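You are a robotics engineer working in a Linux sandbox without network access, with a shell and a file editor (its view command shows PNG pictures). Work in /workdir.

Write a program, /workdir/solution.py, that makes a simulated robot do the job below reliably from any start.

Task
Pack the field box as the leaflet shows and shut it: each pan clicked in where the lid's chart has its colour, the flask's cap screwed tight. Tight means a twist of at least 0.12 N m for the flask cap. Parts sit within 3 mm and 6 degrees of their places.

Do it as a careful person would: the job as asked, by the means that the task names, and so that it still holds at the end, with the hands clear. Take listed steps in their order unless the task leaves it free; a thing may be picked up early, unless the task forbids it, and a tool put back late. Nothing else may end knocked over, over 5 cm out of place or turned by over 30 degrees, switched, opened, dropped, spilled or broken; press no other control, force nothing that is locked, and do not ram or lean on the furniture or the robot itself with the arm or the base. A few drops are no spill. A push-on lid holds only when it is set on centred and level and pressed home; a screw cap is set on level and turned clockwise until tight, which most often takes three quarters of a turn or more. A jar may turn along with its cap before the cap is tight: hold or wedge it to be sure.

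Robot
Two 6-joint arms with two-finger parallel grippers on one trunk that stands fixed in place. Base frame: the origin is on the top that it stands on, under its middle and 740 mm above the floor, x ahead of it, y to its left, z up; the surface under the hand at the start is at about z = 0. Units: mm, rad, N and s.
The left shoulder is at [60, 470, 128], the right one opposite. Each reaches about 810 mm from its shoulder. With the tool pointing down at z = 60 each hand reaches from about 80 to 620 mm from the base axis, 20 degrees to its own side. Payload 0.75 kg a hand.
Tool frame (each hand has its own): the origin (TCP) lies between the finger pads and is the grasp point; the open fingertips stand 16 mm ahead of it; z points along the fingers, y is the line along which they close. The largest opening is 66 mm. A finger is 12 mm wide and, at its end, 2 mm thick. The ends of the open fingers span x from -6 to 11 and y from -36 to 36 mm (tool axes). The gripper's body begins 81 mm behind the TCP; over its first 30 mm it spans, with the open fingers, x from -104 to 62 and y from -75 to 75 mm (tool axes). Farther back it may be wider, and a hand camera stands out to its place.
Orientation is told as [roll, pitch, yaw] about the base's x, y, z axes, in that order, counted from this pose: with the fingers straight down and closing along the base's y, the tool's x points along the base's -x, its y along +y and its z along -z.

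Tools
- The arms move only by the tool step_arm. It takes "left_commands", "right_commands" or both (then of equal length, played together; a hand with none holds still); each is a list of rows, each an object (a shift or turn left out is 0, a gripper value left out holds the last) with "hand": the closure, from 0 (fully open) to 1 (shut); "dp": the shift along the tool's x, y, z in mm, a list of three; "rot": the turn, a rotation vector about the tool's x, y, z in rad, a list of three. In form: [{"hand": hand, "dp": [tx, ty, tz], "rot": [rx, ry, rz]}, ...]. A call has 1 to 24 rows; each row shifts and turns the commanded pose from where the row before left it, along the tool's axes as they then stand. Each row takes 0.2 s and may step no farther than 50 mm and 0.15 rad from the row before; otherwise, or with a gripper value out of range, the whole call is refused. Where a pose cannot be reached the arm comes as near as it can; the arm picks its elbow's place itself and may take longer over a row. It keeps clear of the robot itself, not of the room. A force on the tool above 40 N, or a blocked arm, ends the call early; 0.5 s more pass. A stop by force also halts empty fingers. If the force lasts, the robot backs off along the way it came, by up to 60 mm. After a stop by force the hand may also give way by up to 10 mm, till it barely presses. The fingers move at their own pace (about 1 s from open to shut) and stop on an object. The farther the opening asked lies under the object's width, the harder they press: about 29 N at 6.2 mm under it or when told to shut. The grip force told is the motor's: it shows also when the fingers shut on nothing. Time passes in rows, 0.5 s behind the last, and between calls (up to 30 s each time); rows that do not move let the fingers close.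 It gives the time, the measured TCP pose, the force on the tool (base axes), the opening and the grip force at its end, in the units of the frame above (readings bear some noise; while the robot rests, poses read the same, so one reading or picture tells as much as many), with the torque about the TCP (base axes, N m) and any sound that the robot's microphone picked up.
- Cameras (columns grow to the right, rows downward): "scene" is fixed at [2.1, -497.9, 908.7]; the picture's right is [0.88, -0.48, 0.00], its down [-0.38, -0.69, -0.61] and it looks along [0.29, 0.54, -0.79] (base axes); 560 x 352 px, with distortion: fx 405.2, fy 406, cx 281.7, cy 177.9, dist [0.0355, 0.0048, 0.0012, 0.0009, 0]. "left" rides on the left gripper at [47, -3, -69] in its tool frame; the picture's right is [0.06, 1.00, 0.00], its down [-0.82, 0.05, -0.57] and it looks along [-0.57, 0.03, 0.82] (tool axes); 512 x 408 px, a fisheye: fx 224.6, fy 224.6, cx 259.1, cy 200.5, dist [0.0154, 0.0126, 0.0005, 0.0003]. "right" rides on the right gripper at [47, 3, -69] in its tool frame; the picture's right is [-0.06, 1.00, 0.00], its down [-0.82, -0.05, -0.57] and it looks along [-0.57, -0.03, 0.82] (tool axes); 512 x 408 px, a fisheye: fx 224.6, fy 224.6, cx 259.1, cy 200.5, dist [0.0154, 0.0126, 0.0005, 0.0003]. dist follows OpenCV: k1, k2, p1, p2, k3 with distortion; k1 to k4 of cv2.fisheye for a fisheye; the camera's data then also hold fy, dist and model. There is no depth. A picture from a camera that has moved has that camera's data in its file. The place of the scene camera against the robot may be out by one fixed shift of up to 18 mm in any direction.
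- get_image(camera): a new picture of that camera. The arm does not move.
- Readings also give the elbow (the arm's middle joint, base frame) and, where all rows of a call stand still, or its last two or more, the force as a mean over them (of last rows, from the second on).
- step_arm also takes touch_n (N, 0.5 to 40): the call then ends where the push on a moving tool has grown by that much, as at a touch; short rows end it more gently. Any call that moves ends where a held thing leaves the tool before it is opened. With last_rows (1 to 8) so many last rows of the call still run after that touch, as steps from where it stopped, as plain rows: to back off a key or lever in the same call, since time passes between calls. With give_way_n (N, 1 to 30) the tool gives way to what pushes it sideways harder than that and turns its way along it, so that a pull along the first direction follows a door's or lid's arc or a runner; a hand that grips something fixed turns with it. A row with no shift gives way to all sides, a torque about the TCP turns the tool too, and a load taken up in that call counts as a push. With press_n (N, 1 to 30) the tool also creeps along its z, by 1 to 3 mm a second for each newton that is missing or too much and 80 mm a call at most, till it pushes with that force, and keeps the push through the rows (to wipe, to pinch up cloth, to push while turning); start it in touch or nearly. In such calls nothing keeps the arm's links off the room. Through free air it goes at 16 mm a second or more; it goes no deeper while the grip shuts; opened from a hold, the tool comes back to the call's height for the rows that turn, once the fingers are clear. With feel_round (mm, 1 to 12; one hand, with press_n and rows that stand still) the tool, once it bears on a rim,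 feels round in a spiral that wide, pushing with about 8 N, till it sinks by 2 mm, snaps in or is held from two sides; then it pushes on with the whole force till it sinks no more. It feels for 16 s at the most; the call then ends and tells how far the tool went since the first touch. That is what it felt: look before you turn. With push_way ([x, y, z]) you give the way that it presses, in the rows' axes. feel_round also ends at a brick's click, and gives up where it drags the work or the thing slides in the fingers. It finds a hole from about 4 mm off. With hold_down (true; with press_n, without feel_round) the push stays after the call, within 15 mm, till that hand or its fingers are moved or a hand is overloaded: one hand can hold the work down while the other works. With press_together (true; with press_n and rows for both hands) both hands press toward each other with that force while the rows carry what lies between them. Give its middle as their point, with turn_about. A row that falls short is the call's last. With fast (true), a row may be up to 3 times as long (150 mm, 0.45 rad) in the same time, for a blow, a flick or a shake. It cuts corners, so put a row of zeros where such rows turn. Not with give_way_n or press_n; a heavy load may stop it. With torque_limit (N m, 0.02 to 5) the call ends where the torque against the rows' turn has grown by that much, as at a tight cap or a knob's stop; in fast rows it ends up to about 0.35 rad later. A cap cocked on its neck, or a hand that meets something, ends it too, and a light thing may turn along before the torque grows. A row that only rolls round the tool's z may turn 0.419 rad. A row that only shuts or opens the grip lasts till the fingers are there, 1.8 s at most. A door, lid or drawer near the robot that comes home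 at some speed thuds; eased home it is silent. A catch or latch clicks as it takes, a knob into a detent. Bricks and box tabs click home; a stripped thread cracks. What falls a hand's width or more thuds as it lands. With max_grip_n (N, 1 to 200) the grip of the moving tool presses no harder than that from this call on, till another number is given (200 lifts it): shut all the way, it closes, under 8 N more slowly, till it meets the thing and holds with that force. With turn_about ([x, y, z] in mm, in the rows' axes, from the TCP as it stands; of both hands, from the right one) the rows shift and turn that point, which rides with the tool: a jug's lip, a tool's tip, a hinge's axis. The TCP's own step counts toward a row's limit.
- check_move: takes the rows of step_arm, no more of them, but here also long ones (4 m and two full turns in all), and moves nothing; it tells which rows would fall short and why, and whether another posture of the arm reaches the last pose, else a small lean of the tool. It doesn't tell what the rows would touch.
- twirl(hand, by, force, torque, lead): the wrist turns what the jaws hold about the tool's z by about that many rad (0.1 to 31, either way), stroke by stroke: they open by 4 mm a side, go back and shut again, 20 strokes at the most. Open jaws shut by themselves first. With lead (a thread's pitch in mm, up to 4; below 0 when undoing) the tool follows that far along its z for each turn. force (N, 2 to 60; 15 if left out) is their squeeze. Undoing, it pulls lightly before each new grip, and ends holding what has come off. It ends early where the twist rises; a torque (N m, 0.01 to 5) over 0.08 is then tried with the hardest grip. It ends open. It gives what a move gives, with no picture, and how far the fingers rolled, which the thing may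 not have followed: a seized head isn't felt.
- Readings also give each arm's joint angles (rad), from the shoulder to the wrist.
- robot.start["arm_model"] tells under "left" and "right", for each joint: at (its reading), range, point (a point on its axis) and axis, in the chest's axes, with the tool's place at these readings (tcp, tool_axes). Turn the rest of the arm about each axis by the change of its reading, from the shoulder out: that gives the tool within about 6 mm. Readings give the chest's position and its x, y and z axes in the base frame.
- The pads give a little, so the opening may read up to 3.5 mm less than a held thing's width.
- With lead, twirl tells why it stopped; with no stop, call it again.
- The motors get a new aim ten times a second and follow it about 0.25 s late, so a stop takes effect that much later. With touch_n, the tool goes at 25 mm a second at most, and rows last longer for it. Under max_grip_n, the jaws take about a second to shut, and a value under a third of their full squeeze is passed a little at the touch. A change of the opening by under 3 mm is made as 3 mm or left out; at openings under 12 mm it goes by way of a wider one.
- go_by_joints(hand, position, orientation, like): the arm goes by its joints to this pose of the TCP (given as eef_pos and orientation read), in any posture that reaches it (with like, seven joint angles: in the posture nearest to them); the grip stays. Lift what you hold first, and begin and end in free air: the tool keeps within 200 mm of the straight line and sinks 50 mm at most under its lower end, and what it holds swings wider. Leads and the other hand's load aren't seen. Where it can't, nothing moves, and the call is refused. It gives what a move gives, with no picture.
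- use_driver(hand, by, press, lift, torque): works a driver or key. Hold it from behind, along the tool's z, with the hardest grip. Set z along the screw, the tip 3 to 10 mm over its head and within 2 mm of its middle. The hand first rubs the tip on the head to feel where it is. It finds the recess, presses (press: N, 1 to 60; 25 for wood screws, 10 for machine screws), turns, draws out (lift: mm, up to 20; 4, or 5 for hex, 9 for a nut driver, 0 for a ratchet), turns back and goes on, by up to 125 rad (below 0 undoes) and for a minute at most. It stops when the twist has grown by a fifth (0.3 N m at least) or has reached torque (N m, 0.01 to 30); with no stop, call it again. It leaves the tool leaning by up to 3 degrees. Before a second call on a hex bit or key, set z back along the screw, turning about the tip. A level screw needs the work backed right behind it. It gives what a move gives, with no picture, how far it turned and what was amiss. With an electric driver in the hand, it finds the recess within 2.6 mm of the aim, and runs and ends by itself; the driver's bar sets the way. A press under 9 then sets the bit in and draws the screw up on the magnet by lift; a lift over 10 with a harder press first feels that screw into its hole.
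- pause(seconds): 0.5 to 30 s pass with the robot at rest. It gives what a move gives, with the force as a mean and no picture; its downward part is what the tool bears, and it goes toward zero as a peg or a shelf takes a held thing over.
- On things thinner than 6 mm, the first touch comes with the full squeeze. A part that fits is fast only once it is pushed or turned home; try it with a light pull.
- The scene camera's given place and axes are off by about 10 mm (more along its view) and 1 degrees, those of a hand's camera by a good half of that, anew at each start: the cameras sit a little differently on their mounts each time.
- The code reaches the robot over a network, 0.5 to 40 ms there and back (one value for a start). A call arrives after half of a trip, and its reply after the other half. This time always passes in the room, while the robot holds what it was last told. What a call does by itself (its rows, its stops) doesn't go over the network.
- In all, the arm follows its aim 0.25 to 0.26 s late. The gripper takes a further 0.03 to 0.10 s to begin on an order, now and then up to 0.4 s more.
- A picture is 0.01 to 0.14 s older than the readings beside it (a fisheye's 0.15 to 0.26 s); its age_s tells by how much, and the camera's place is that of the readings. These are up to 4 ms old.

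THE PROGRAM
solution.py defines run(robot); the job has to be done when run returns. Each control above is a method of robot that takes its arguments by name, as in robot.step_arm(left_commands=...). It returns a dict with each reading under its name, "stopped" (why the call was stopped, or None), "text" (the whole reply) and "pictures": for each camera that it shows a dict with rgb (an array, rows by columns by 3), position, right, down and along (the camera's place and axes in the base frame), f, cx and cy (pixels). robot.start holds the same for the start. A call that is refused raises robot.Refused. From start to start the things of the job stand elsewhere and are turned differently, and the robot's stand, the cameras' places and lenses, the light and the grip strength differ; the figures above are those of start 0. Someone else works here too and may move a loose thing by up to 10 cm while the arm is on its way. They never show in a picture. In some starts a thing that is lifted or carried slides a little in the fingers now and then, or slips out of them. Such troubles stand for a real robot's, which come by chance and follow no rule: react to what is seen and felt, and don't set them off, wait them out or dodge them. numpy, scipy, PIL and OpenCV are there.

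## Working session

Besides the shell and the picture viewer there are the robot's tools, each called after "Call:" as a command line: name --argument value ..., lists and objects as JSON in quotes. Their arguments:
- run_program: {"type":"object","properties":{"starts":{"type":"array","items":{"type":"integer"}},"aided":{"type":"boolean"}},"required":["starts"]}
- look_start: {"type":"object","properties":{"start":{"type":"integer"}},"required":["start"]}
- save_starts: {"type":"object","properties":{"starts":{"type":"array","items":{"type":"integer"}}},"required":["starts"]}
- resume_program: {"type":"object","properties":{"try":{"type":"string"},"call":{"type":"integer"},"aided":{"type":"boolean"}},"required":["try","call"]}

Start 0 reads:
time: 0.0
left_eef_pos: [361.7, 405.7, 294.6]
left_orientation: [0.003, 0.012, 0.0]
left_wrist_force: [-0.2, -1.2, 0.1]
left_torque: [0.03, 0.0, -0.02]
left_width: 66.1
left_gripper_force: 0.1
left_joint angles: [0.209, -0.14, 0.0, 1.504, 0.0, 1.789, 0.209]
left_elbow: [77.0, 465.8, 433.1]
right_eef_pos: [395.6, -469.1, 203.4]
right_orientation: [0.002, 0.012, -0.002]
right_wrist_force: [0.5, 0.4, -0.8]
right_torque: [0.01, 0.02, 0.01]
right_width: 66.1
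right_gripper_force: 0.0
right_joint angles: [0.002, -0.066, 0.0, 1.73, 0.002, 1.491, 0.003]
right_elbow: [98.9, -469.9, 431.1]
chest position: [-0.0, -0.0, 127.9]
chest axes: [[1.0, 0.0, 0.0], [0.0, 1.0, 0.0], [0.0, 0.0, 1.0]]
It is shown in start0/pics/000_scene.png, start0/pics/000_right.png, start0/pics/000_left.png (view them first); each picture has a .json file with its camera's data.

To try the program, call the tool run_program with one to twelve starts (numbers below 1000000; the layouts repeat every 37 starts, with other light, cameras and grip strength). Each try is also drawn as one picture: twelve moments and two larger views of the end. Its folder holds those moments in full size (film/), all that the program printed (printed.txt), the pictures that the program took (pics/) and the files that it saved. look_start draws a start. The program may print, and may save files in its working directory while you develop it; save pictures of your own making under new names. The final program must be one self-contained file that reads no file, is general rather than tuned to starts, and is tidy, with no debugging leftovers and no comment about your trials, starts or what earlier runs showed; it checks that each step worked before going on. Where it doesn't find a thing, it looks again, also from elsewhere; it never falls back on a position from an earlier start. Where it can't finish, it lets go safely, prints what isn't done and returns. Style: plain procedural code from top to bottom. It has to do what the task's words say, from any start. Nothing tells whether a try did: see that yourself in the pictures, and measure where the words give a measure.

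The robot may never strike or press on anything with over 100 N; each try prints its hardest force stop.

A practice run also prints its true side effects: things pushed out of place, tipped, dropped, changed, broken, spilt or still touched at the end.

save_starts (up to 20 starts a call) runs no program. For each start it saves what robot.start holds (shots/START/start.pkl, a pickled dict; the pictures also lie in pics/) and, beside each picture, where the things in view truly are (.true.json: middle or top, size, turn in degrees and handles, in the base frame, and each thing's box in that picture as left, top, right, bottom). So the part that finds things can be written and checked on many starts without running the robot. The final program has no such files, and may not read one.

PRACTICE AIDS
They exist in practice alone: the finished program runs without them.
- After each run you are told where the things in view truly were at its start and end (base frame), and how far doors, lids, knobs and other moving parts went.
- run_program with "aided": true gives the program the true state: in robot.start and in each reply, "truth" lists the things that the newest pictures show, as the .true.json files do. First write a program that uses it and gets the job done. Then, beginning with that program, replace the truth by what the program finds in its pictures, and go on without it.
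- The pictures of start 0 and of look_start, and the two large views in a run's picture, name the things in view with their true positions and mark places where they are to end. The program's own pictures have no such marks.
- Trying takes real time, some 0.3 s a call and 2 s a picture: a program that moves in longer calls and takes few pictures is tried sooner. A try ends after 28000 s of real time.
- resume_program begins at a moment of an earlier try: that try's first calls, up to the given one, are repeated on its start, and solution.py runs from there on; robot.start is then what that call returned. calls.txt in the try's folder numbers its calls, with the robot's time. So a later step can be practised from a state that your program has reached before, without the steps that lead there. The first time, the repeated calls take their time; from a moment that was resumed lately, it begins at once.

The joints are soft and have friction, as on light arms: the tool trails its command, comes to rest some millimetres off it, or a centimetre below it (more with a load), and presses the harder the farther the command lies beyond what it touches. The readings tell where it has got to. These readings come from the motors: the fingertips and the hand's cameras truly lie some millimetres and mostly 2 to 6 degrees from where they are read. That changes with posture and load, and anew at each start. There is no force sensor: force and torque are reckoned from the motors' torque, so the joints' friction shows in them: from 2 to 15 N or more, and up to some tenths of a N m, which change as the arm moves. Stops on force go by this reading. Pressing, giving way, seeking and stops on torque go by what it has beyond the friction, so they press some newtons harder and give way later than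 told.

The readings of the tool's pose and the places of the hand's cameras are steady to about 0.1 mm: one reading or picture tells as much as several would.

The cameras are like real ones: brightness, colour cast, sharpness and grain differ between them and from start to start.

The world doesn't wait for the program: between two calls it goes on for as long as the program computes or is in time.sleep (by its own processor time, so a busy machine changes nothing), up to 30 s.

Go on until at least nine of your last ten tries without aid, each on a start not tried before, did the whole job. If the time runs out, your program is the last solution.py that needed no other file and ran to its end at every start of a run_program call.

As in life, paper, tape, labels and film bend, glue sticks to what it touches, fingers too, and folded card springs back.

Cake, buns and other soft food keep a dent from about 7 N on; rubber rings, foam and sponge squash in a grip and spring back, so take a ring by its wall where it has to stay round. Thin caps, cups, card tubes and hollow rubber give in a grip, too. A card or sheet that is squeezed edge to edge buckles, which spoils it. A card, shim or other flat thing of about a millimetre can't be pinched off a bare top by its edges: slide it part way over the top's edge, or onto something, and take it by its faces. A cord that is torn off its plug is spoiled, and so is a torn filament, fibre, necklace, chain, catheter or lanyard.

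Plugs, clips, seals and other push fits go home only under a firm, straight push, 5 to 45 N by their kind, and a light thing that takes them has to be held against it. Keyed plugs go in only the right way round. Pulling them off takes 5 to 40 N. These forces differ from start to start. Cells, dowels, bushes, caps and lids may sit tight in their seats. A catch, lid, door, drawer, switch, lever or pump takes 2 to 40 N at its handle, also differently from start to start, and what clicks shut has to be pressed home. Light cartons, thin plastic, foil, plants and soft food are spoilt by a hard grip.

```bash
cd /workdir; ls -laR . | head -50; cat start0/pics/*.json; nproc; free -g; python3 -V
```

```text
.:
total 16
drwxr-xr-x  4 agent agent 4096 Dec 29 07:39 .
drwxr-xr-x 22 root  root  4096 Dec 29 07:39 ..
drwxr-xr-x  2 agent agent 4096 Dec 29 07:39 pics
drwxr-xr-x  3 agent agent 4096 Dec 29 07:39 start0

./pics:
total 8
drwxr-xr-x 2 agent agent 4096 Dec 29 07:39 .
drwxr-xr-x 4 agent agent 4096 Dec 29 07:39 ..

./start0:
total 12
drwxr-xr-x 3 agent agent 4096 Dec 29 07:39 .
drwxr-xr-x 4 agent agent 4096 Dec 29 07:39 ..
drwxr-xr-x 2 agent agent 4096 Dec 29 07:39 pics

./start0/pics:
total 820
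drwxr-xr-x 2 agent agent   4096 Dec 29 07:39 .
drwxr-xr-x 3 agent agent   4096 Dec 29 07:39 ..
-rw-r--r-- 1 agent agent    269 Jan  1  1970 000_left.json
-rw-r--r-- 1 agent agent 254960 Jan  1  1970 000_left.png
-rw-r--r-- 1 agent agent    271 Jan  1  1970 000_right.json
-rw-r--r-- 1 agent agent 231198 Jan  1  1970 000_right.png
-rw-r--r-- 1 agent agent    271 Jan  1  1970 000_scene.json
-rw-r--r-- 1 agent agent 326928 Jan  1  1970 000_scene.png
{"position": [315.6, 403.3, 364.2], "right": [-0.0598, 0.9982, 0.005], "down": [0.8235, 0.0466, 0.5654], "along": [0.5642, 0.0378, -0.8248], "f": 224.6, "cx": 259.1, "cy": 200.5, "fy": 224.6, "dist": [0.0154, 0.0126, 0.0005, 0.0003], "model": "fisheye", "age_s": 0.208}{"position": [348.9, -465.4, 272.7], "right": [0.0621, 0.9981, 0.0032], "down": [0.8232, -0.0531, 0.5652], "along": [0.5642, -0.0324, -0.825], "f": 224.6, "cx": 259.1, "cy": 200.5, "fy": 224.6, "dist": [0.0154, 0.0126, 0.0005, 0.0003], "model": "fisheye", "age_s": 0.215}{"position": [2.1, -497.9, 908.7], "right": [0.8799, -0.4751, 0.0], "down": [-0.3752, -0.6949, -0.6135], "along": [0.2915, 0.5398, -0.7897], "f": 405.2, "cx": 281.7, "cy": 177.9, "fy": 406.0, "dist": [0.0355, 0.0048, 0.0012, 0.0009, 0], "model": "radial", "age_s": 0.101}2
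               total        used        free      shared  buff/cache   available
Mem:               3           0           3           0           0           3
Swap:              0           0           0
Python 3.13.15
```

View /workdir/start0/pics/000_scene.png

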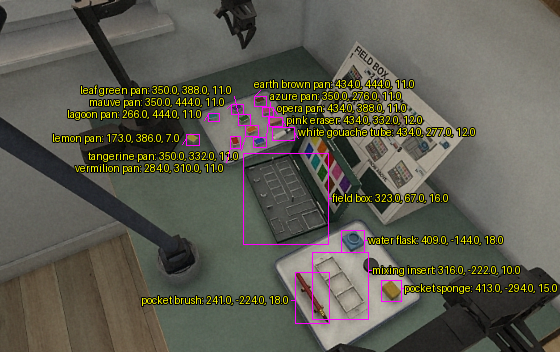

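View /workdir/start0/pics/000_right.png

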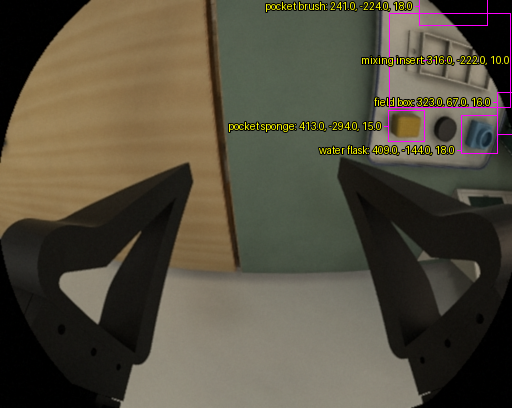

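View /workdir/start0/pics/000_left.png

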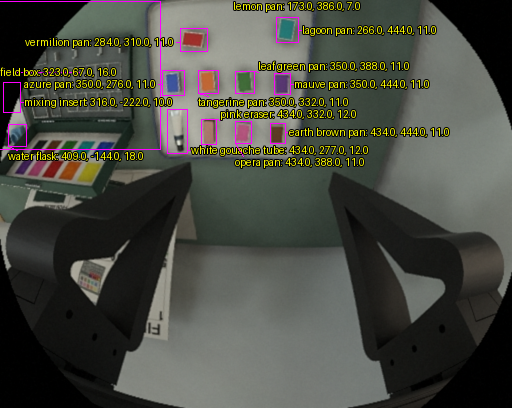

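Call:
save_starts --starts '[0,1,2,3,4,5,6,7,8,9,10,11,12,13,14,15,16,17,18,19]'

```text
shots/0: start.pkl, pics/000_scene.true.json, pics/000_right.true.json, pics/000_left.true.json
shots/1: start.pkl, pics/000_scene.true.json, pics/000_right.true.json, pics/000_left.true.json
shots/2: start.pkl, pics/000_scene.true.json, pics/000_right.true.json, pics/000_left.true.json
shots/3: start.pkl, pics/000_scene.true.json, pics/000_right.true.json, pics/000_left.true.json
shots/4: start.pkl, pics/000_scene.true.json, pics/000_right.true.json, pics/000_left.true.json
shots/5: start.pkl, pics/000_scene.true.json, pics/000_right.true.json, pics/000_left.true.json
shots/6: start.pkl, pics/000_scene.true.json, pics/000_right.true.json, pics/000_left.true.json
shots/7: start.pkl, pics/000_scene.true.json, pics/000_right.true.json, pics/000_left.true.json
shots/8: start.pkl, pics/000_scene.true.json, pics/000_right.true.json, pics/000_left.true.json
shots/9: start.pkl, pics/000_scene.true.json, pics/000_right.true.json, pics/000_left.true.json
shots/10: start.pkl, pics/000_scene.true.json, pics/000_right.true.json, pics/000_left.true.json
shots/11: start.pkl, pics/000_scene.true.json, pics/000_right.true.json, pics/000_left.true.json
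shots/12: start.pkl, pics/000_scene.true.json, pics/000_right.true.json, pics/000_left.true.json
shots/13: start.pkl, pics/000_scene.true.json, pics/000_right.true.json, pics/000_left.true.json
shots/14: start.pkl, pics/000_scene.true.json, pics/000_right.true.json, pics/000_left.true.json
shots/15: start.pkl, pics/000_scene.true.json, pics/000_right.true.json, pics/000_left.true.json
shots/16: start.pkl, pics/000_scene.true.json, pics/000_right.true.json, pics/000_left.true.json
shots/17: start.pkl, pics/000_scene.true.json, pics/000_right.true.json, pics/000_left.true.json
shots/18: start.pkl, pics/000_scene.true.json, pics/000_right.true.json, pics/000_left.true.json
shots/19: start.pkl, pics/000_scene.true.json, pics/000_right.true.json, pics/000_left.true.json
```

Call:
look_start --start 1

```text
time: 0.0
left_eef_pos: [322.6, 494.8, 305.8]
left_orientation: [0.002, 0.012, 0.0]
left_wrist_force: [-0.8, 0.3, -0.1]
left_torque: [-0.01, 0.03, -0.01]
left_width: 66.0
left_gripper_force: 0.0
left_joint angles: [-0.093, -0.278, 0.0, 1.604, -0.002, 1.827, -0.093]
left_elbow: [34.9, 467.9, 433.0]
right_eef_pos: [395.3, -469.8, 203.5]
right_orientation: [-0.002, 0.014, 0.0]
right_wrist_force: [-0.1, 0.6, -0.3]
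right_torque: [0.01, 0.0, -0.02]
right_width: 66.0
right_gripper_force: 0.0
right_joint angles: [0.002, -0.066, 0.0, 1.731, -0.002, 1.491, 0.002]
right_elbow: [99.8, -470.1, 431.1]
chest position: [-0.0, 0.2, 127.8]
chest axes: [[1.0, 0.0, 0.0], [0.0, 1.0, 0.0], [0.0, 0.0, 1.0]]
pictures: runs/002_start1/pics/000_scene.png, runs/002_start1/pics/000_right.png, runs/002_start1/pics/000_left.png
```

```bash
cd /workdir; ls -R shots/0 runs; cat shots/0/pics/000_scene.true.json; python3 -c "
import pickle
d=pickle.load(open('shots/0/start.pkl','rb'))
for k,v in d.items():
    if k=='pictures':
        for c,p in v.items(): print(c,{a:(b if a!='rgb' else b.shape) for a,b in p.items()})
    else: print(k,repr(v))
"
```

```text
runs:
002_start1

runs/002_start1:
pics

runs/002_start1/pics:
000_left.json
000_left.png
000_right.json
000_right.png
000_scene.json
000_scene.png

shots/0:
pics
start.pkl

shots/0/pics:
000_left.json
000_left.png
000_left.true.json
000_right.json
000_right.png
000_right.true.json
000_scene.json
000_scene.png
000_scene.true.json
{"time_s": 0.0, "things": [{"name": "field box", "centre": [323.0, 67.0, 16.0], "size": [266.0, 146.0, 31.0], "yaw": -96.0, "tilt": 0, "foot_top_z": [0.0, 31.0], "box": [243, 153, 328, 244]}, {"name": "white gouache tube", "centre": [434.0, 277.0, 12.0], "size": [22.0, 72.0, 16.0], "yaw": -87.0, "tilt": 5, "foot_top_z": [3.0, 21.0], "box": [272, 127, 294, 140]}, {"name": "water flask", "centre": [409.0, -144.0, 18.0], "size": [42.0, 42.0, 27.0], "yaw": -88.0, "tilt": 0, "foot_top_z": [4.0, 31.0], "box": [341, 230, 364, 252]}, {"name": "pocket sponge", "centre": [413.0, -294.0, 15.0], "size": [36.0, 28.0, 22.0], "yaw": -83.0, "tilt": 0, "foot_top_z": [4.0, 26.0], "box": [381, 280, 401, 301]}, {"name": "pink eraser", "centre": [434.0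, 332.0, 12.0], "size": [40.0, 18.0, 16.0], "yaw": 0.0, "tilt": 0, "foot_top_z": [4.0, 20.0], "box": [269, 117, 282, 126]}, {"name": "pocket brush", "centre": [241.0, -224.0, 18.0], "size": [135.0, 11.0, 11.0], "yaw": -88.0, "tilt": 5, "foot_top_z": [12.0, 23.0], "box": [295, 272, 329, 323]}, {"name": "mixing insert", "centre": [316.0, -222.0, 10.0], "size": [162.0, 52.0, 11.0], "yaw": -88.0, "tilt": 0, "foot_top_z": [4.0, 15.0], "box": [312, 252, 368, 319]}, {"name": "lemon pan", "centre": [173.0, 386.0, 7.0], "size": [22.0, 32.0, 13.0], "yaw": 26.0, "tilt": 0, "foot_top_z": [0.0, 13.0], "box": [186, 134, 199, 145]}, {"name": "tangerine pan", "centre": [350.0, 332.0, 11.0], "size": [22.0, 32.0, 13.0], "yaw": -86.0, "tilt": 0, "foot_top_z": [4.0, 17.0], "box": [245, 125, 258, 136]}, {"name": "vermilion pan", "centre": [284.0, 310.0, 11.0], "size": [22.0, 32.0, 13.0], "yaw": -10.0, "tilt": 0, "foot_top_z": [4.0, 17.0], "box": [230, 136, 240, 148]}, {"name": "opera pan", "centre": [434.0, 388.0, 11.0], "size": [22.0, 32.0, 13.0], "yaw": -96.0, "tilt": 0, "foot_top_z": [4.0, 17.0], "box": [262, 107, 273, 116]}, {"name": "mauve pan", "centre": [350.0, 444.0, 11.0], "size": [22.0, 32.0, 13.0], "yaw": -84.0, "tilt": 0, "foot_top_z": [4.0, 17.0], "box": [231, 104, 243, 114]}, {"name": "azure pan", "centre": [350.0, 276.0, 11.0], "size": [22.0, 32.0, 13.0], "yaw": -89.0, "tilt": 0, "foot_top_z": [4.0, 17.0], "box": [253, 137, 266, 147]}, {"name": "lagoon pan", "centre": [266.0, 444.0, 11.0], "size": [22.0, 32.0, 13.0], "yaw": -94.0, "tilt": 0, "foot_top_z": [4.0, 17.0], "box": [208, 113, 219, 121]}, {"name": "leaf green pan", "centre": [350.0, 388.0, 11.0], "size": [22.0, 32.0, 13.0], "yaw": -82.0, "tilt": 0, "foot_top_z": [4.0, 17.0], "box": [238, 114, 250, 125]}, {"name": "earth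 brown pan", "centre": [434.0, 444.0, 11.0], "size": [22.0, 32.0, 13.0], "yaw": -87.0, "tilt": 0, "foot_top_z": [4.0, 17.0], "box": [254, 96, 266, 106]}]}stopped None
text 'time: 0.0\nleft_eef_pos: [361.7, 405.7, 294.6]\nleft_orientation: [0.003, 0.012, 0.0]\nleft_wrist_force: [-0.2, -1.2, 0.1]\nleft_torque: [0.03, 0.0, -0.02]\nleft_width: 66.1\nleft_gripper_force: 0.1\nleft_joint angles: [0.209, -0.14, 0.0, 1.504, 0.0, 1.789, 0.209]\nleft_elbow: [77.0, 465.8, 433.1]\nright_eef_pos: [395.6, -469.1, 203.4]\nright_orientation: [0.002, 0.012, -0.002]\nright_wrist_force: [0.5, 0.4, -0.8]\nright_torque: [0.01, 0.02, 0.01]\nright_width: 66.1\nright_gripper_force: 0.0\nright_joint angles: [0.002, -0.066, 0.0, 1.73, 0.002, 1.491, 0.003]\nright_elbow: [98.9, -469.9, 431.1]\nchest position: [-0.0, -0.0, 127.9]\nchest axes: [[1.0, 0.0, 0.0], [0.0, 1.0, 0.0], [0.0, 0.0, 1.0]]'
time 0.0
left_eef_pos [361.7, 405.7, 294.6]
left_orientation [0.003, 0.012, 0.0]
left_wrist_force [-0.2, -1.2, 0.1]
left_torque [0.03, 0.0, -0.02]
left_width 66.1
left_gripper_force 0.1
left_joint angles [0.209, -0.14, 0.0, 1.504, 0.0, 1.789, 0.209]
left_elbow [77.0, 465.8, 433.1]
right_eef_pos [395.6, -469.1, 203.4]
right_orientation [0.002, 0.012, -0.002]
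right_wrist_force [0.5, 0.4, -0.8]
right_torque [0.01, 0.02, 0.01]
right_width 66.1
right_gripper_force 0.0
right_joint angles [0.002, -0.066, 0.0, 1.73, 0.002, 1.491, 0.003]
right_elbow [98.9, -469.9, 431.1]
chest position [-0.0, -0.0, 127.9]
chest axes [[1.0, 0.0, 0.0], [0.0, 1.0, 0.0], [0.0, 0.0, 1.0]]
scene {'position': array([   2.1, -497.9,  908.7]), 'right': array([ 0.8799, -0.4751,  0.    ]), 'down': array([-0.3752, -0.6949, -0.6135]), 'along': array([ 0.2915,  0.5398, -0.7897]), 'f': 405.2, 'cx': 281.7, 'cy': 177.9, 'fy': 406.0, 'dist': array([0.0355, 0.0048, 0.0012, 0.0009, 0.    ]), 'model': 'radial', 'age_s': 0.101, 'rgb': (352, 560, 3)}
right {'position': array([ 348.9, -465.4,  272.7]), 'right': array([0.0621, 0.9981, 0.0032]), 'down': array([ 0.8232, -0.0531,  0.5652]), 'along': array([ 0.5642, -0.0324, -0.825 ]), 'f': 224.6, 'cx': 259.1, 'cy': 200.5, 'fy': 224.6, 'dist': array([0.0154, 0.0126, 0.0005, 0.0003]), 'model': 'fisheye', 'age_s': 0.215, 'rgb': (408, 512, 3)}
left {'position': array([315.6, 403.3, 364.2]), 'right': array([-0.0598,  0.9982,  0.005 ]), 'down': array([0.8235, 0.0466, 0.5654]), 'along': array([ 0.5642,  0.0378, -0.8248]), 'f': 224.6, 'cx': 259.1, 'cy': 200.5, 'fy': 224.6, 'dist': array([0.0154, 0.0126, 0.0005, 0.0003]), 'model': 'fisheye', 'age_s': 0.208, 'rgb': (408, 512, 3)}
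arm_model {'left': {'at': [0.20979, -0.13875, 0.0, 1.50482, 0.0, 1.78931, 0.20892], 'range': [[-3.05433, 3.05433], [-1.81514, 1.22173], [0.0, 0.0], [0.03491, 3.10669], [-3.05433, 3.05433], [-1.8326, 2.19911], [-3.05433, 3.05433]], 'point': [[60.0, 470.0, -48.0], [60.0, 470.0, 0.0], [60.0, 470.0, 0.0], [77.1, 466.4, 305.4], [268.6, 425.6, 346.1], [364.4, 405.2, 366.4], [363.0, 405.5, 261.7]], 'axis': [[0.0, 0.0, -1.0], [0.2082, 0.9781, 0.0], [0.0, 0.0, 0.0], [0.2082, 0.9781, 0.0], [-0.9576, 0.2038, -0.2034], [0.2082, 0.9781, 0.0], [0.0134, -0.0028, 0.9999]], 'slides': [False, False, False, False, False, False, False], 'tcp': [361.8, 405.8, 166.7], 'tool_axes': [[-0.9999, 0.0001, 0.0126], [0.0001, 1.0, 0.0028], [-0.0126, 0.0028, -0.9999]]}, 'right': {'at': [0.0014, -0.0665, 0.0, 1.73049, 0.00244, 1.49086, 0.00279], 'range': [[-3.05433, 3.05433], [-1.81514, 1.22173], [0.0, 0.0], [0.03491, 3.10669], [-3.05433, 3.05433], [-1.8326, 2.19911], [-3.05433, 3.05433]], 'point': [[60.0, -470.0, -48.0], [60.0, -470.0, 0.0], [60.0, -470.0, 0.0], [99.5, -469.9, 303.3], [298.6, -469.7, 284.7], [398.2, -469.6, 275.4], [396.8, -469.3, 170.7]], 'axis': [[0.0, 0.0, 1.0], [-0.0013, 1.0, 0.0], [0.0, 0.0, 0.0], [-0.0013, 1.0, 0.0], [0.9957, 0.0013, -0.093], [-0.0011, 1.0, 0.0025], [-0.0132, 0.0025, -0.9999]], 'slides': [False, False, False, False, False, False, False], 'tcp': [395.6, -469.1, 75.7], 'tool_axes': [[-0.9999, 0.0024, 0.0124], [0.0024, 1.0, 0.0025], [-0.0124, 0.0025, -0.9999]]}}
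```

Call:
save_starts --starts '[20,21,22,23,24,25,26,27,28,29,30,31,32,33,34,35,36]'

```text
shots/20: start.pkl, pics/000_scene.true.json, pics/000_right.true.json, pics/000_left.true.json
shots/21: start.pkl, pics/000_scene.true.json, pics/000_right.true.json, pics/000_left.true.json
shots/22: start.pkl, pics/000_scene.true.json, pics/000_right.true.json, pics/000_left.true.json
shots/23: start.pkl, pics/000_scene.true.json, pics/000_right.true.json, pics/000_left.true.json
shots/24: start.pkl, pics/000_scene.true.json, pics/000_right.true.json, pics/000_left.true.json
shots/25: start.pkl, pics/000_scene.true.json, pics/000_right.true.json, pics/000_left.true.json
shots/26: start.pkl, pics/000_scene.true.json, pics/000_right.true.json, pics/000_left.true.json
shots/27: start.pkl, pics/000_scene.true.json, pics/000_right.true.json, pics/000_left.true.json
shots/28: start.pkl, pics/000_scene.true.json, pics/000_right.true.json, pics/000_left.true.json
shots/29: start.pkl, pics/000_scene.true.json, pics/000_right.true.json, pics/000_left.true.json
shots/30: start.pkl, pics/000_scene.true.json, pics/000_right.true.json, pics/000_left.true.json
shots/31: start.pkl, pics/000_scene.true.json, pics/000_right.true.json, pics/000_left.true.json
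shots/32: start.pkl, pics/000_scene.true.json, pics/000_right.true.json, pics/000_left.true.json
shots/33: start.pkl, pics/000_scene.true.json, pics/000_right.true.json, pics/000_left.true.json
shots/34: start.pkl, pics/000_scene.true.json, pics/000_right.true.json, pics/000_left.true.json
shots/35: start.pkl, pics/000_scene.true.json, pics/000_right.true.json, pics/000_left.true.json
shots/36: start.pkl, pics/000_scene.true.json, pics/000_right.true.json, pics/000_left.true.json
```

View /workdir/runs/002_start1/pics/000_scene.png

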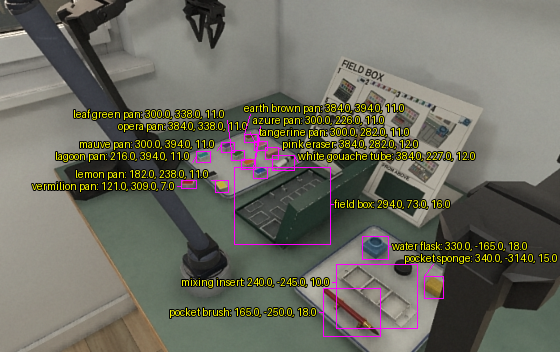

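```bash
cd /workdir; mkdir -p tmp; python3 -c "
from PIL import Image, ImageDraw
import pickle, json
for s in range(4):
    W=Image.new('RGB',(560*3,352*4))
    for i in range(12):
        n=s*12+i
        if n>36: break
        d=pickle.load(open(f'shots/{n}/start.pkl','rb'))
        im=Image.fromarray(d['scene']['rgb'] if 'scene' in d else d['pictures']['scene']['rgb'])
        ImageDraw.Draw(im).text((5,5),str(n),fill=(255,255,0))
        W.paste(im,(i%3*560,i//3*352))
    W.save(f'tmp/sheet{s}.png')
d=pickle.load(open('shots/0/start.pkl','rb')); print(d.keys())
for n in range(37):
    t={}
    for c in ['scene','left','right']:
        for x in json.load(open(f'shots/{n}/pics/000_{c}.true.json'))['things']: t[x['name']]=x
    d=pickle.load(open(f'shots/{n}/start.pkl','rb'))
    print(n,len(t),[(k,t[k]['centre'],t[k]['yaw']) for k in ['field box','water flask','mixing insert','pink eraser'] if k in t], d['left_eef_pos'],d['right_eef_pos'])
"
```

```text
dict_keys(['stopped', 'text', 'time', 'left_eef_pos', 'left_orientation', 'left_wrist_force', 'left_torque', 'left_width', 'left_gripper_force', 'left_joint angles', 'left_elbow', 'right_eef_pos', 'right_orientation', 'right_wrist_force', 'right_torque', 'right_width', 'right_gripper_force', 'right_joint angles', 'right_elbow', 'chest position', 'chest axes', 'pictures', 'arm_model'])
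0 16 [('field box', [323.0, 67.0, 16.0], -96.0), ('water flask', [409.0, -144.0, 18.0], -88.0), ('mixing insert', [316.0, -222.0, 10.0], -88.0), ('pink eraser', [434.0, 332.0, 12.0], 0.0)] [361.7, 405.7, 294.6] [395.6, -469.1, 203.4]
1 16 [('field box', [294.0, 73.0, 16.0], -175.0), ('water flask', [330.0, -165.0, 18.0], -86.0), ('mixing insert', [240.0, -245.0, 10.0], -86.0), ('pink eraser', [384.0, 282.0, 12.0], 0.0)] [322.6, 494.8, 305.8] [395.3, -469.8, 203.5]
2 16 [('field box', [310.0, 81.0, 16.0], -93.0), ('water flask', [410.0, -139.0, 18.0], -84.0), ('mixing insert', [322.0, -222.0, 10.0], -84.0), ('pink eraser', [434.0, 332.0, 12.0], 0.0)] [358.6, 379.2, 276.7] [395.6, -469.4, 203.7]
3 16 [('field box', [271.0, 19.0, 16.0], -12.0), ('water flask', [375.0, -194.0, 18.0], -87.0), ('mixing insert', [284.0, -274.0, 10.0], -87.0), ('pink eraser', [384.0, 282.0, 12.0], 0.0)] [359.8, 444.0, 233.7] [289.3, 7.4, 208.7]
4 16 [('field box', [247.0, 43.0, 16.0], 18.0), ('water flask', [360.0, -196.0, 18.0], -85.0), ('mixing insert', [271.0, -279.0, 10.0], -85.0), ('pink eraser', [384.0, 282.0, 12.0], 0.0)] [268.2, 321.7, 326.6] [289.1, 11.9, 208.4]
5 16 [('field box', [230.0, 40.0, 16.0], -12.0), ('water flask', [349.0, -197.0, 18.0], -101.0), ('mixing insert', [241.0, -252.0, 10.0], -101.0), ('pink eraser', [384.0, 282.0, 12.0], 0.0)] [322.3, 357.5, 292.5] [288.7, 0.8, 209.0]
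6 16 [('field box', [234.0, 20.0, 16.0], -91.0), ('water flask', [354.0, -187.0, 18.0], -90.0), ('mixing insert', [259.0, -262.0, 10.0], -90.0), ('pink eraser', [384.0, 282.0, 12.0], 0.0)] [337.5, 475.9, 239.3] [395.2, -469.2, 203.1]
7 16 [('field box', [228.0, 52.0, 16.0], 169.0), ('water flask', [377.0, -156.0, 18.0], -99.0), ('mixing insert', [271.0, -216.0, 10.0], -99.0), ('pink eraser', [384.0, 282.0, 12.0], 0.0)] [390.0, 441.0, 257.8] [289.0, 3.5, 208.9]
8 16 [('field box', [306.0, 67.0, 16.0], -86.0), ('water flask', [420.0, -139.0, 18.0], -88.0), ('mixing insert', [328.0, -218.0, 10.0], -88.0), ('pink eraser', [446.0, 319.0, 12.0], 1.0)] [295.1, 349.0, 293.0] [395.5, -469.9, 203.3]
9 16 [('field box', [221.0, 11.0, 16.0], 170.0), ('water flask', [350.0, -195.0, 18.0], -95.0), ('mixing insert', [249.0, -262.0, 10.0], -95.0), ('pink eraser', [390.0, 285.0, 12.0], 1.0)] [328.7, 369.2, 277.6] [288.9, 12.1, 208.8]
10 16 [('field box', [254.0, 53.0, 16.0], -173.0), ('water flask', [417.0, -156.0, 18.0], -100.0), ('mixing insert', [311.0, -213.0, 10.0], -100.0), ('pink eraser', [422.0, 275.0, 12.0], 3.0)] [302.3, 421.5, 304.0] [288.9, 0.1, 208.6]
11 16 [('field box', [253.0, 40.0, 16.0], 2.0), ('water flask', [362.0, -197.0, 18.0], -92.0), ('mixing insert', [264.0, -269.0, 10.0], -92.0), ('pink eraser', [370.0, 260.0, 12.0], -4.0)] [392.6, 452.2, 297.7] [395.2, -470.6, 203.3]
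12 16 [('field box', [253.0, 28.0, 16.0], -94.0), ('water flask', [341.0, -188.0, 18.0], -93.0), ('mixing insert', [242.0, -259.0, 10.0], -93.0), ('pink eraser', [384.0, 282.0, 12.0], 0.0)] [314.8, 345.8, 301.3] [289.1, 9.0, 208.0]
13 16 [('field box', [291.0, 44.0, 16.0], 162.0), ('water flask', [344.0, -185.0, 18.0], -95.0), ('mixing insert', [242.0, -252.0, 10.0], -95.0), ('pink eraser', [384.0, 282.0, 12.0], 0.0)] [271.8, 381.7, 294.8] [395.7, -469.3, 203.3]
14 16 [('field box', [316.0, 74.0, 16.0], -81.0), ('water flask', [429.0, -137.0, 18.0], -91.0), ('mixing insert', [333.0, -212.0, 10.0], -91.0), ('pink eraser', [434.0, 332.0, 12.0], 0.0)] [330.2, 489.7, 284.3] [395.5, -471.2, 203.2]
15 16 [('field box', [304.0, 29.0, 16.0], -92.0), ('water flask', [402.0, -190.0, 18.0], -82.0), ('mixing insert', [319.0, -278.0, 10.0], -82.0), ('pink eraser', [434.0, 282.0, 12.0], 0.0)] [296.5, 439.2, 298.7] [395.5, -470.7, 203.6]
16 16 [('field box', [280.0, 47.0, 16.0], 178.0), ('water flask', [357.0, -130.0, 18.0], -74.0), ('mixing insert', [287.0, -228.0, 10.0], -74.0), ('pink eraser', [434.0, 332.0, 12.0], 0.0)] [326.0, 479.9, 246.6] [395.4, -469.3, 202.9]
17 16 [('field box', [302.0, 25.0, 16.0], -91.0), ('water flask', [427.0, -185.0, 18.0], -88.0), ('mixing insert', [335.0, -264.0, 10.0], -88.0), ('pink eraser', [434.0, 282.0, 12.0], 0.0)] [300.2, 356.9, 254.0] [395.3, -470.7, 203.4]
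18 16 [('field box', [283.0, 83.0, 16.0], -167.0), ('water flask', [422.0, -125.0, 18.0], -97.0), ('mixing insert', [319.0, -188.0, 10.0], -97.0), ('pink eraser', [434.0, 332.0, 12.0], 0.0)] [357.3, 382.7, 267.3] [395.5, -469.6, 203.5]
19 16 [('field box', [235.0, 19.0, 16.0], -95.0), ('water flask', [360.0, -196.0, 18.0], -93.0), ('mixing insert', [262.0, -266.0, 10.0], -93.0), ('pink eraser', [396.0, 286.0, 12.0], 0.0)] [385.9, 400.0, 238.4] [395.5, -469.7, 203.1]
20 16 [('field box', [270.0, 84.0, 16.0], -92.0), ('water flask', [431.0, -139.0, 18.0], -91.0), ('mixing insert', [334.0, -212.0, 10.0], -91.0), ('pink eraser', [434.0, 332.0, 12.0], 0.0)] [320.1, 334.7, 292.1] [395.5, -470.7, 203.3]
21 16 [('field box', [296.0, 25.0, 16.0], -85.0), ('water flask', [415.0, -193.0, 18.0], -86.0), ('mixing insert', [326.0, -275.0, 10.0], -86.0), ('pink eraser', [434.0, 282.0, 12.0], 0.0)] [359.9, 384.1, 242.8] [395.7, -469.4, 203.5]
22 16 [('field box', [301.0, 65.0, 16.0], -99.0), ('water flask', [428.0, -145.0, 18.0], -89.0), ('mixing insert', [335.0, -223.0, 10.0], -89.0), ('pink eraser', [433.0, 331.0, 12.0], -2.0)] [268.5, 320.9, 322.1] [288.8, 0.3, 207.5]
23 16 [('field box', [259.0, 28.0, 16.0], -88.0), ('water flask', [366.0, -183.0, 18.0], -86.0), ('mixing insert', [275.0, -263.0, 10.0], -86.0), ('pink eraser', [384.0, 282.0, 12.0], 0.0)] [326.9, 346.2, 254.4] [288.8, 8.8, 207.9]
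24 16 [('field box', [265.0, 17.0, 16.0], -91.0), ('water flask', [359.0, -195.0, 18.0], -86.0), ('mixing insert', [270.0, -277.0, 10.0], -86.0), ('pink eraser', [384.0, 282.0, 12.0], 0.0)] [274.2, 390.1, 339.3] [395.8, -470.9, 203.3]
25 16 [('field box', [293.0, 95.0, 16.0], 5.0), ('water flask', [425.0, -145.0, 18.0], -90.0), ('mixing insert', [330.0, -220.0, 10.0], -90.0), ('pink eraser', [432.0, 333.0, 12.0], 2.0)] [268.3, 386.9, 307.6] [395.4, -469.6, 203.4]
26 16 [('field box', [292.0, 71.0, 16.0], -91.0), ('water flask', [373.0, -144.0, 18.0], -77.0), ('mixing insert', [297.0, -238.0, 10.0], -77.0), ('pink eraser', [444.0, 325.0, 12.0], -1.0)] [318.1, 426.0, 317.6] [395.5, -470.4, 203.5]
27 16 [('field box', [217.0, -28.0, 16.0], -3.0), ('water flask', [350.0, -183.0, 18.0], -81.0), ('mixing insert', [269.0, -272.0, 10.0], -81.0), ('pink eraser', [384.0, 282.0, 12.0], 0.0)] [331.0, 490.6, 286.0] [289.2, 4.7, 208.8]
28 16 [('field box', [216.0, 43.0, 16.0], -172.0), ('water flask', [353.0, -139.0, 18.0], -90.0), ('mixing insert', [259.0, -214.0, 10.0], -90.0), ('pink eraser', [384.0, 282.0, 12.0], 0.0)] [376.7, 429.3, 241.0] [395.4, -470.3, 203.1]
29 16 [('field box', [304.0, 100.0, 16.0], 166.0), ('water flask', [388.0, -137.0, 18.0], -100.0), ('mixing insert', [282.0, -195.0, 10.0], -100.0), ('pink eraser', [427.0, 325.0, 12.0], 1.0)] [317.2, 438.8, 303.7] [395.5, -469.9, 203.2]
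30 16 [('field box', [266.0, 30.0, 16.0], 18.0), ('water flask', [396.0, -150.0, 18.0], -87.0), ('mixing insert', [306.0, -231.0, 10.0], -87.0), ('pink eraser', [442.0, 327.0, 12.0], 1.0)] [362.8, 378.6, 265.9] [395.4, -470.7, 203.3]
31 16 [('field box', [254.0, 15.0, 16.0], -95.0), ('water flask', [358.0, -193.0, 18.0], -86.0), ('mixing insert', [268.0, -274.0, 10.0], -86.0), ('pink eraser', [384.0, 282.0, 12.0], 0.0)] [322.9, 356.2, 232.4] [395.4, -469.6, 203.2]
32 16 [('field box', [302.0, 88.0, 16.0], -90.0), ('water flask', [431.0, -148.0, 18.0], -92.0), ('mixing insert', [333.0, -219.0, 10.0], -92.0), ('pink eraser', [421.0, 337.0, 12.0], 1.0)] [302.9, 394.2, 310.9] [395.4, -470.4, 203.2]
33 16 [('field box', [252.0, 27.0, 16.0], -87.0), ('water flask', [344.0, -185.0, 18.0], -88.0), ('mixing insert', [251.0, -262.0, 10.0], -88.0), ('pink eraser', [384.0, 282.0, 12.0], 0.0)] [300.9, 333.8, 244.4] [288.5, 13.3, 207.8]
34 16 [('field box', [259.0, 21.0, 16.0], -88.0), ('water flask', [370.0, -191.0, 18.0], -87.0), ('mixing insert', [280.0, -271.0, 10.0], -87.0), ('pink eraser', [384.0, 282.0, 12.0], 0.0)] [348.0, 414.8, 238.6] [395.7, -469.9, 203.1]
35 16 [('field box', [310.0, 82.0, 16.0], -82.0), ('water flask', [392.0, -138.0, 18.0], -91.0), ('mixing insert', [296.0, -211.0, 10.0], -91.0), ('pink eraser', [428.0, 342.0, 12.0], 1.0)] [308.2, 354.9, 308.4] [395.5, -469.7, 203.5]
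36 16 [('field box', [270.0, 31.0, 16.0], -92.0), ('water flask', [376.0, -187.0, 18.0], -92.0), ('mixing insert', [278.0, -258.0, 10.0], -92.0), ('pink eraser', [384.0, 282.0, 12.0], 0.0)] [325.0, 445.8, 300.2] [395.5, -470.1, 203.3]
```

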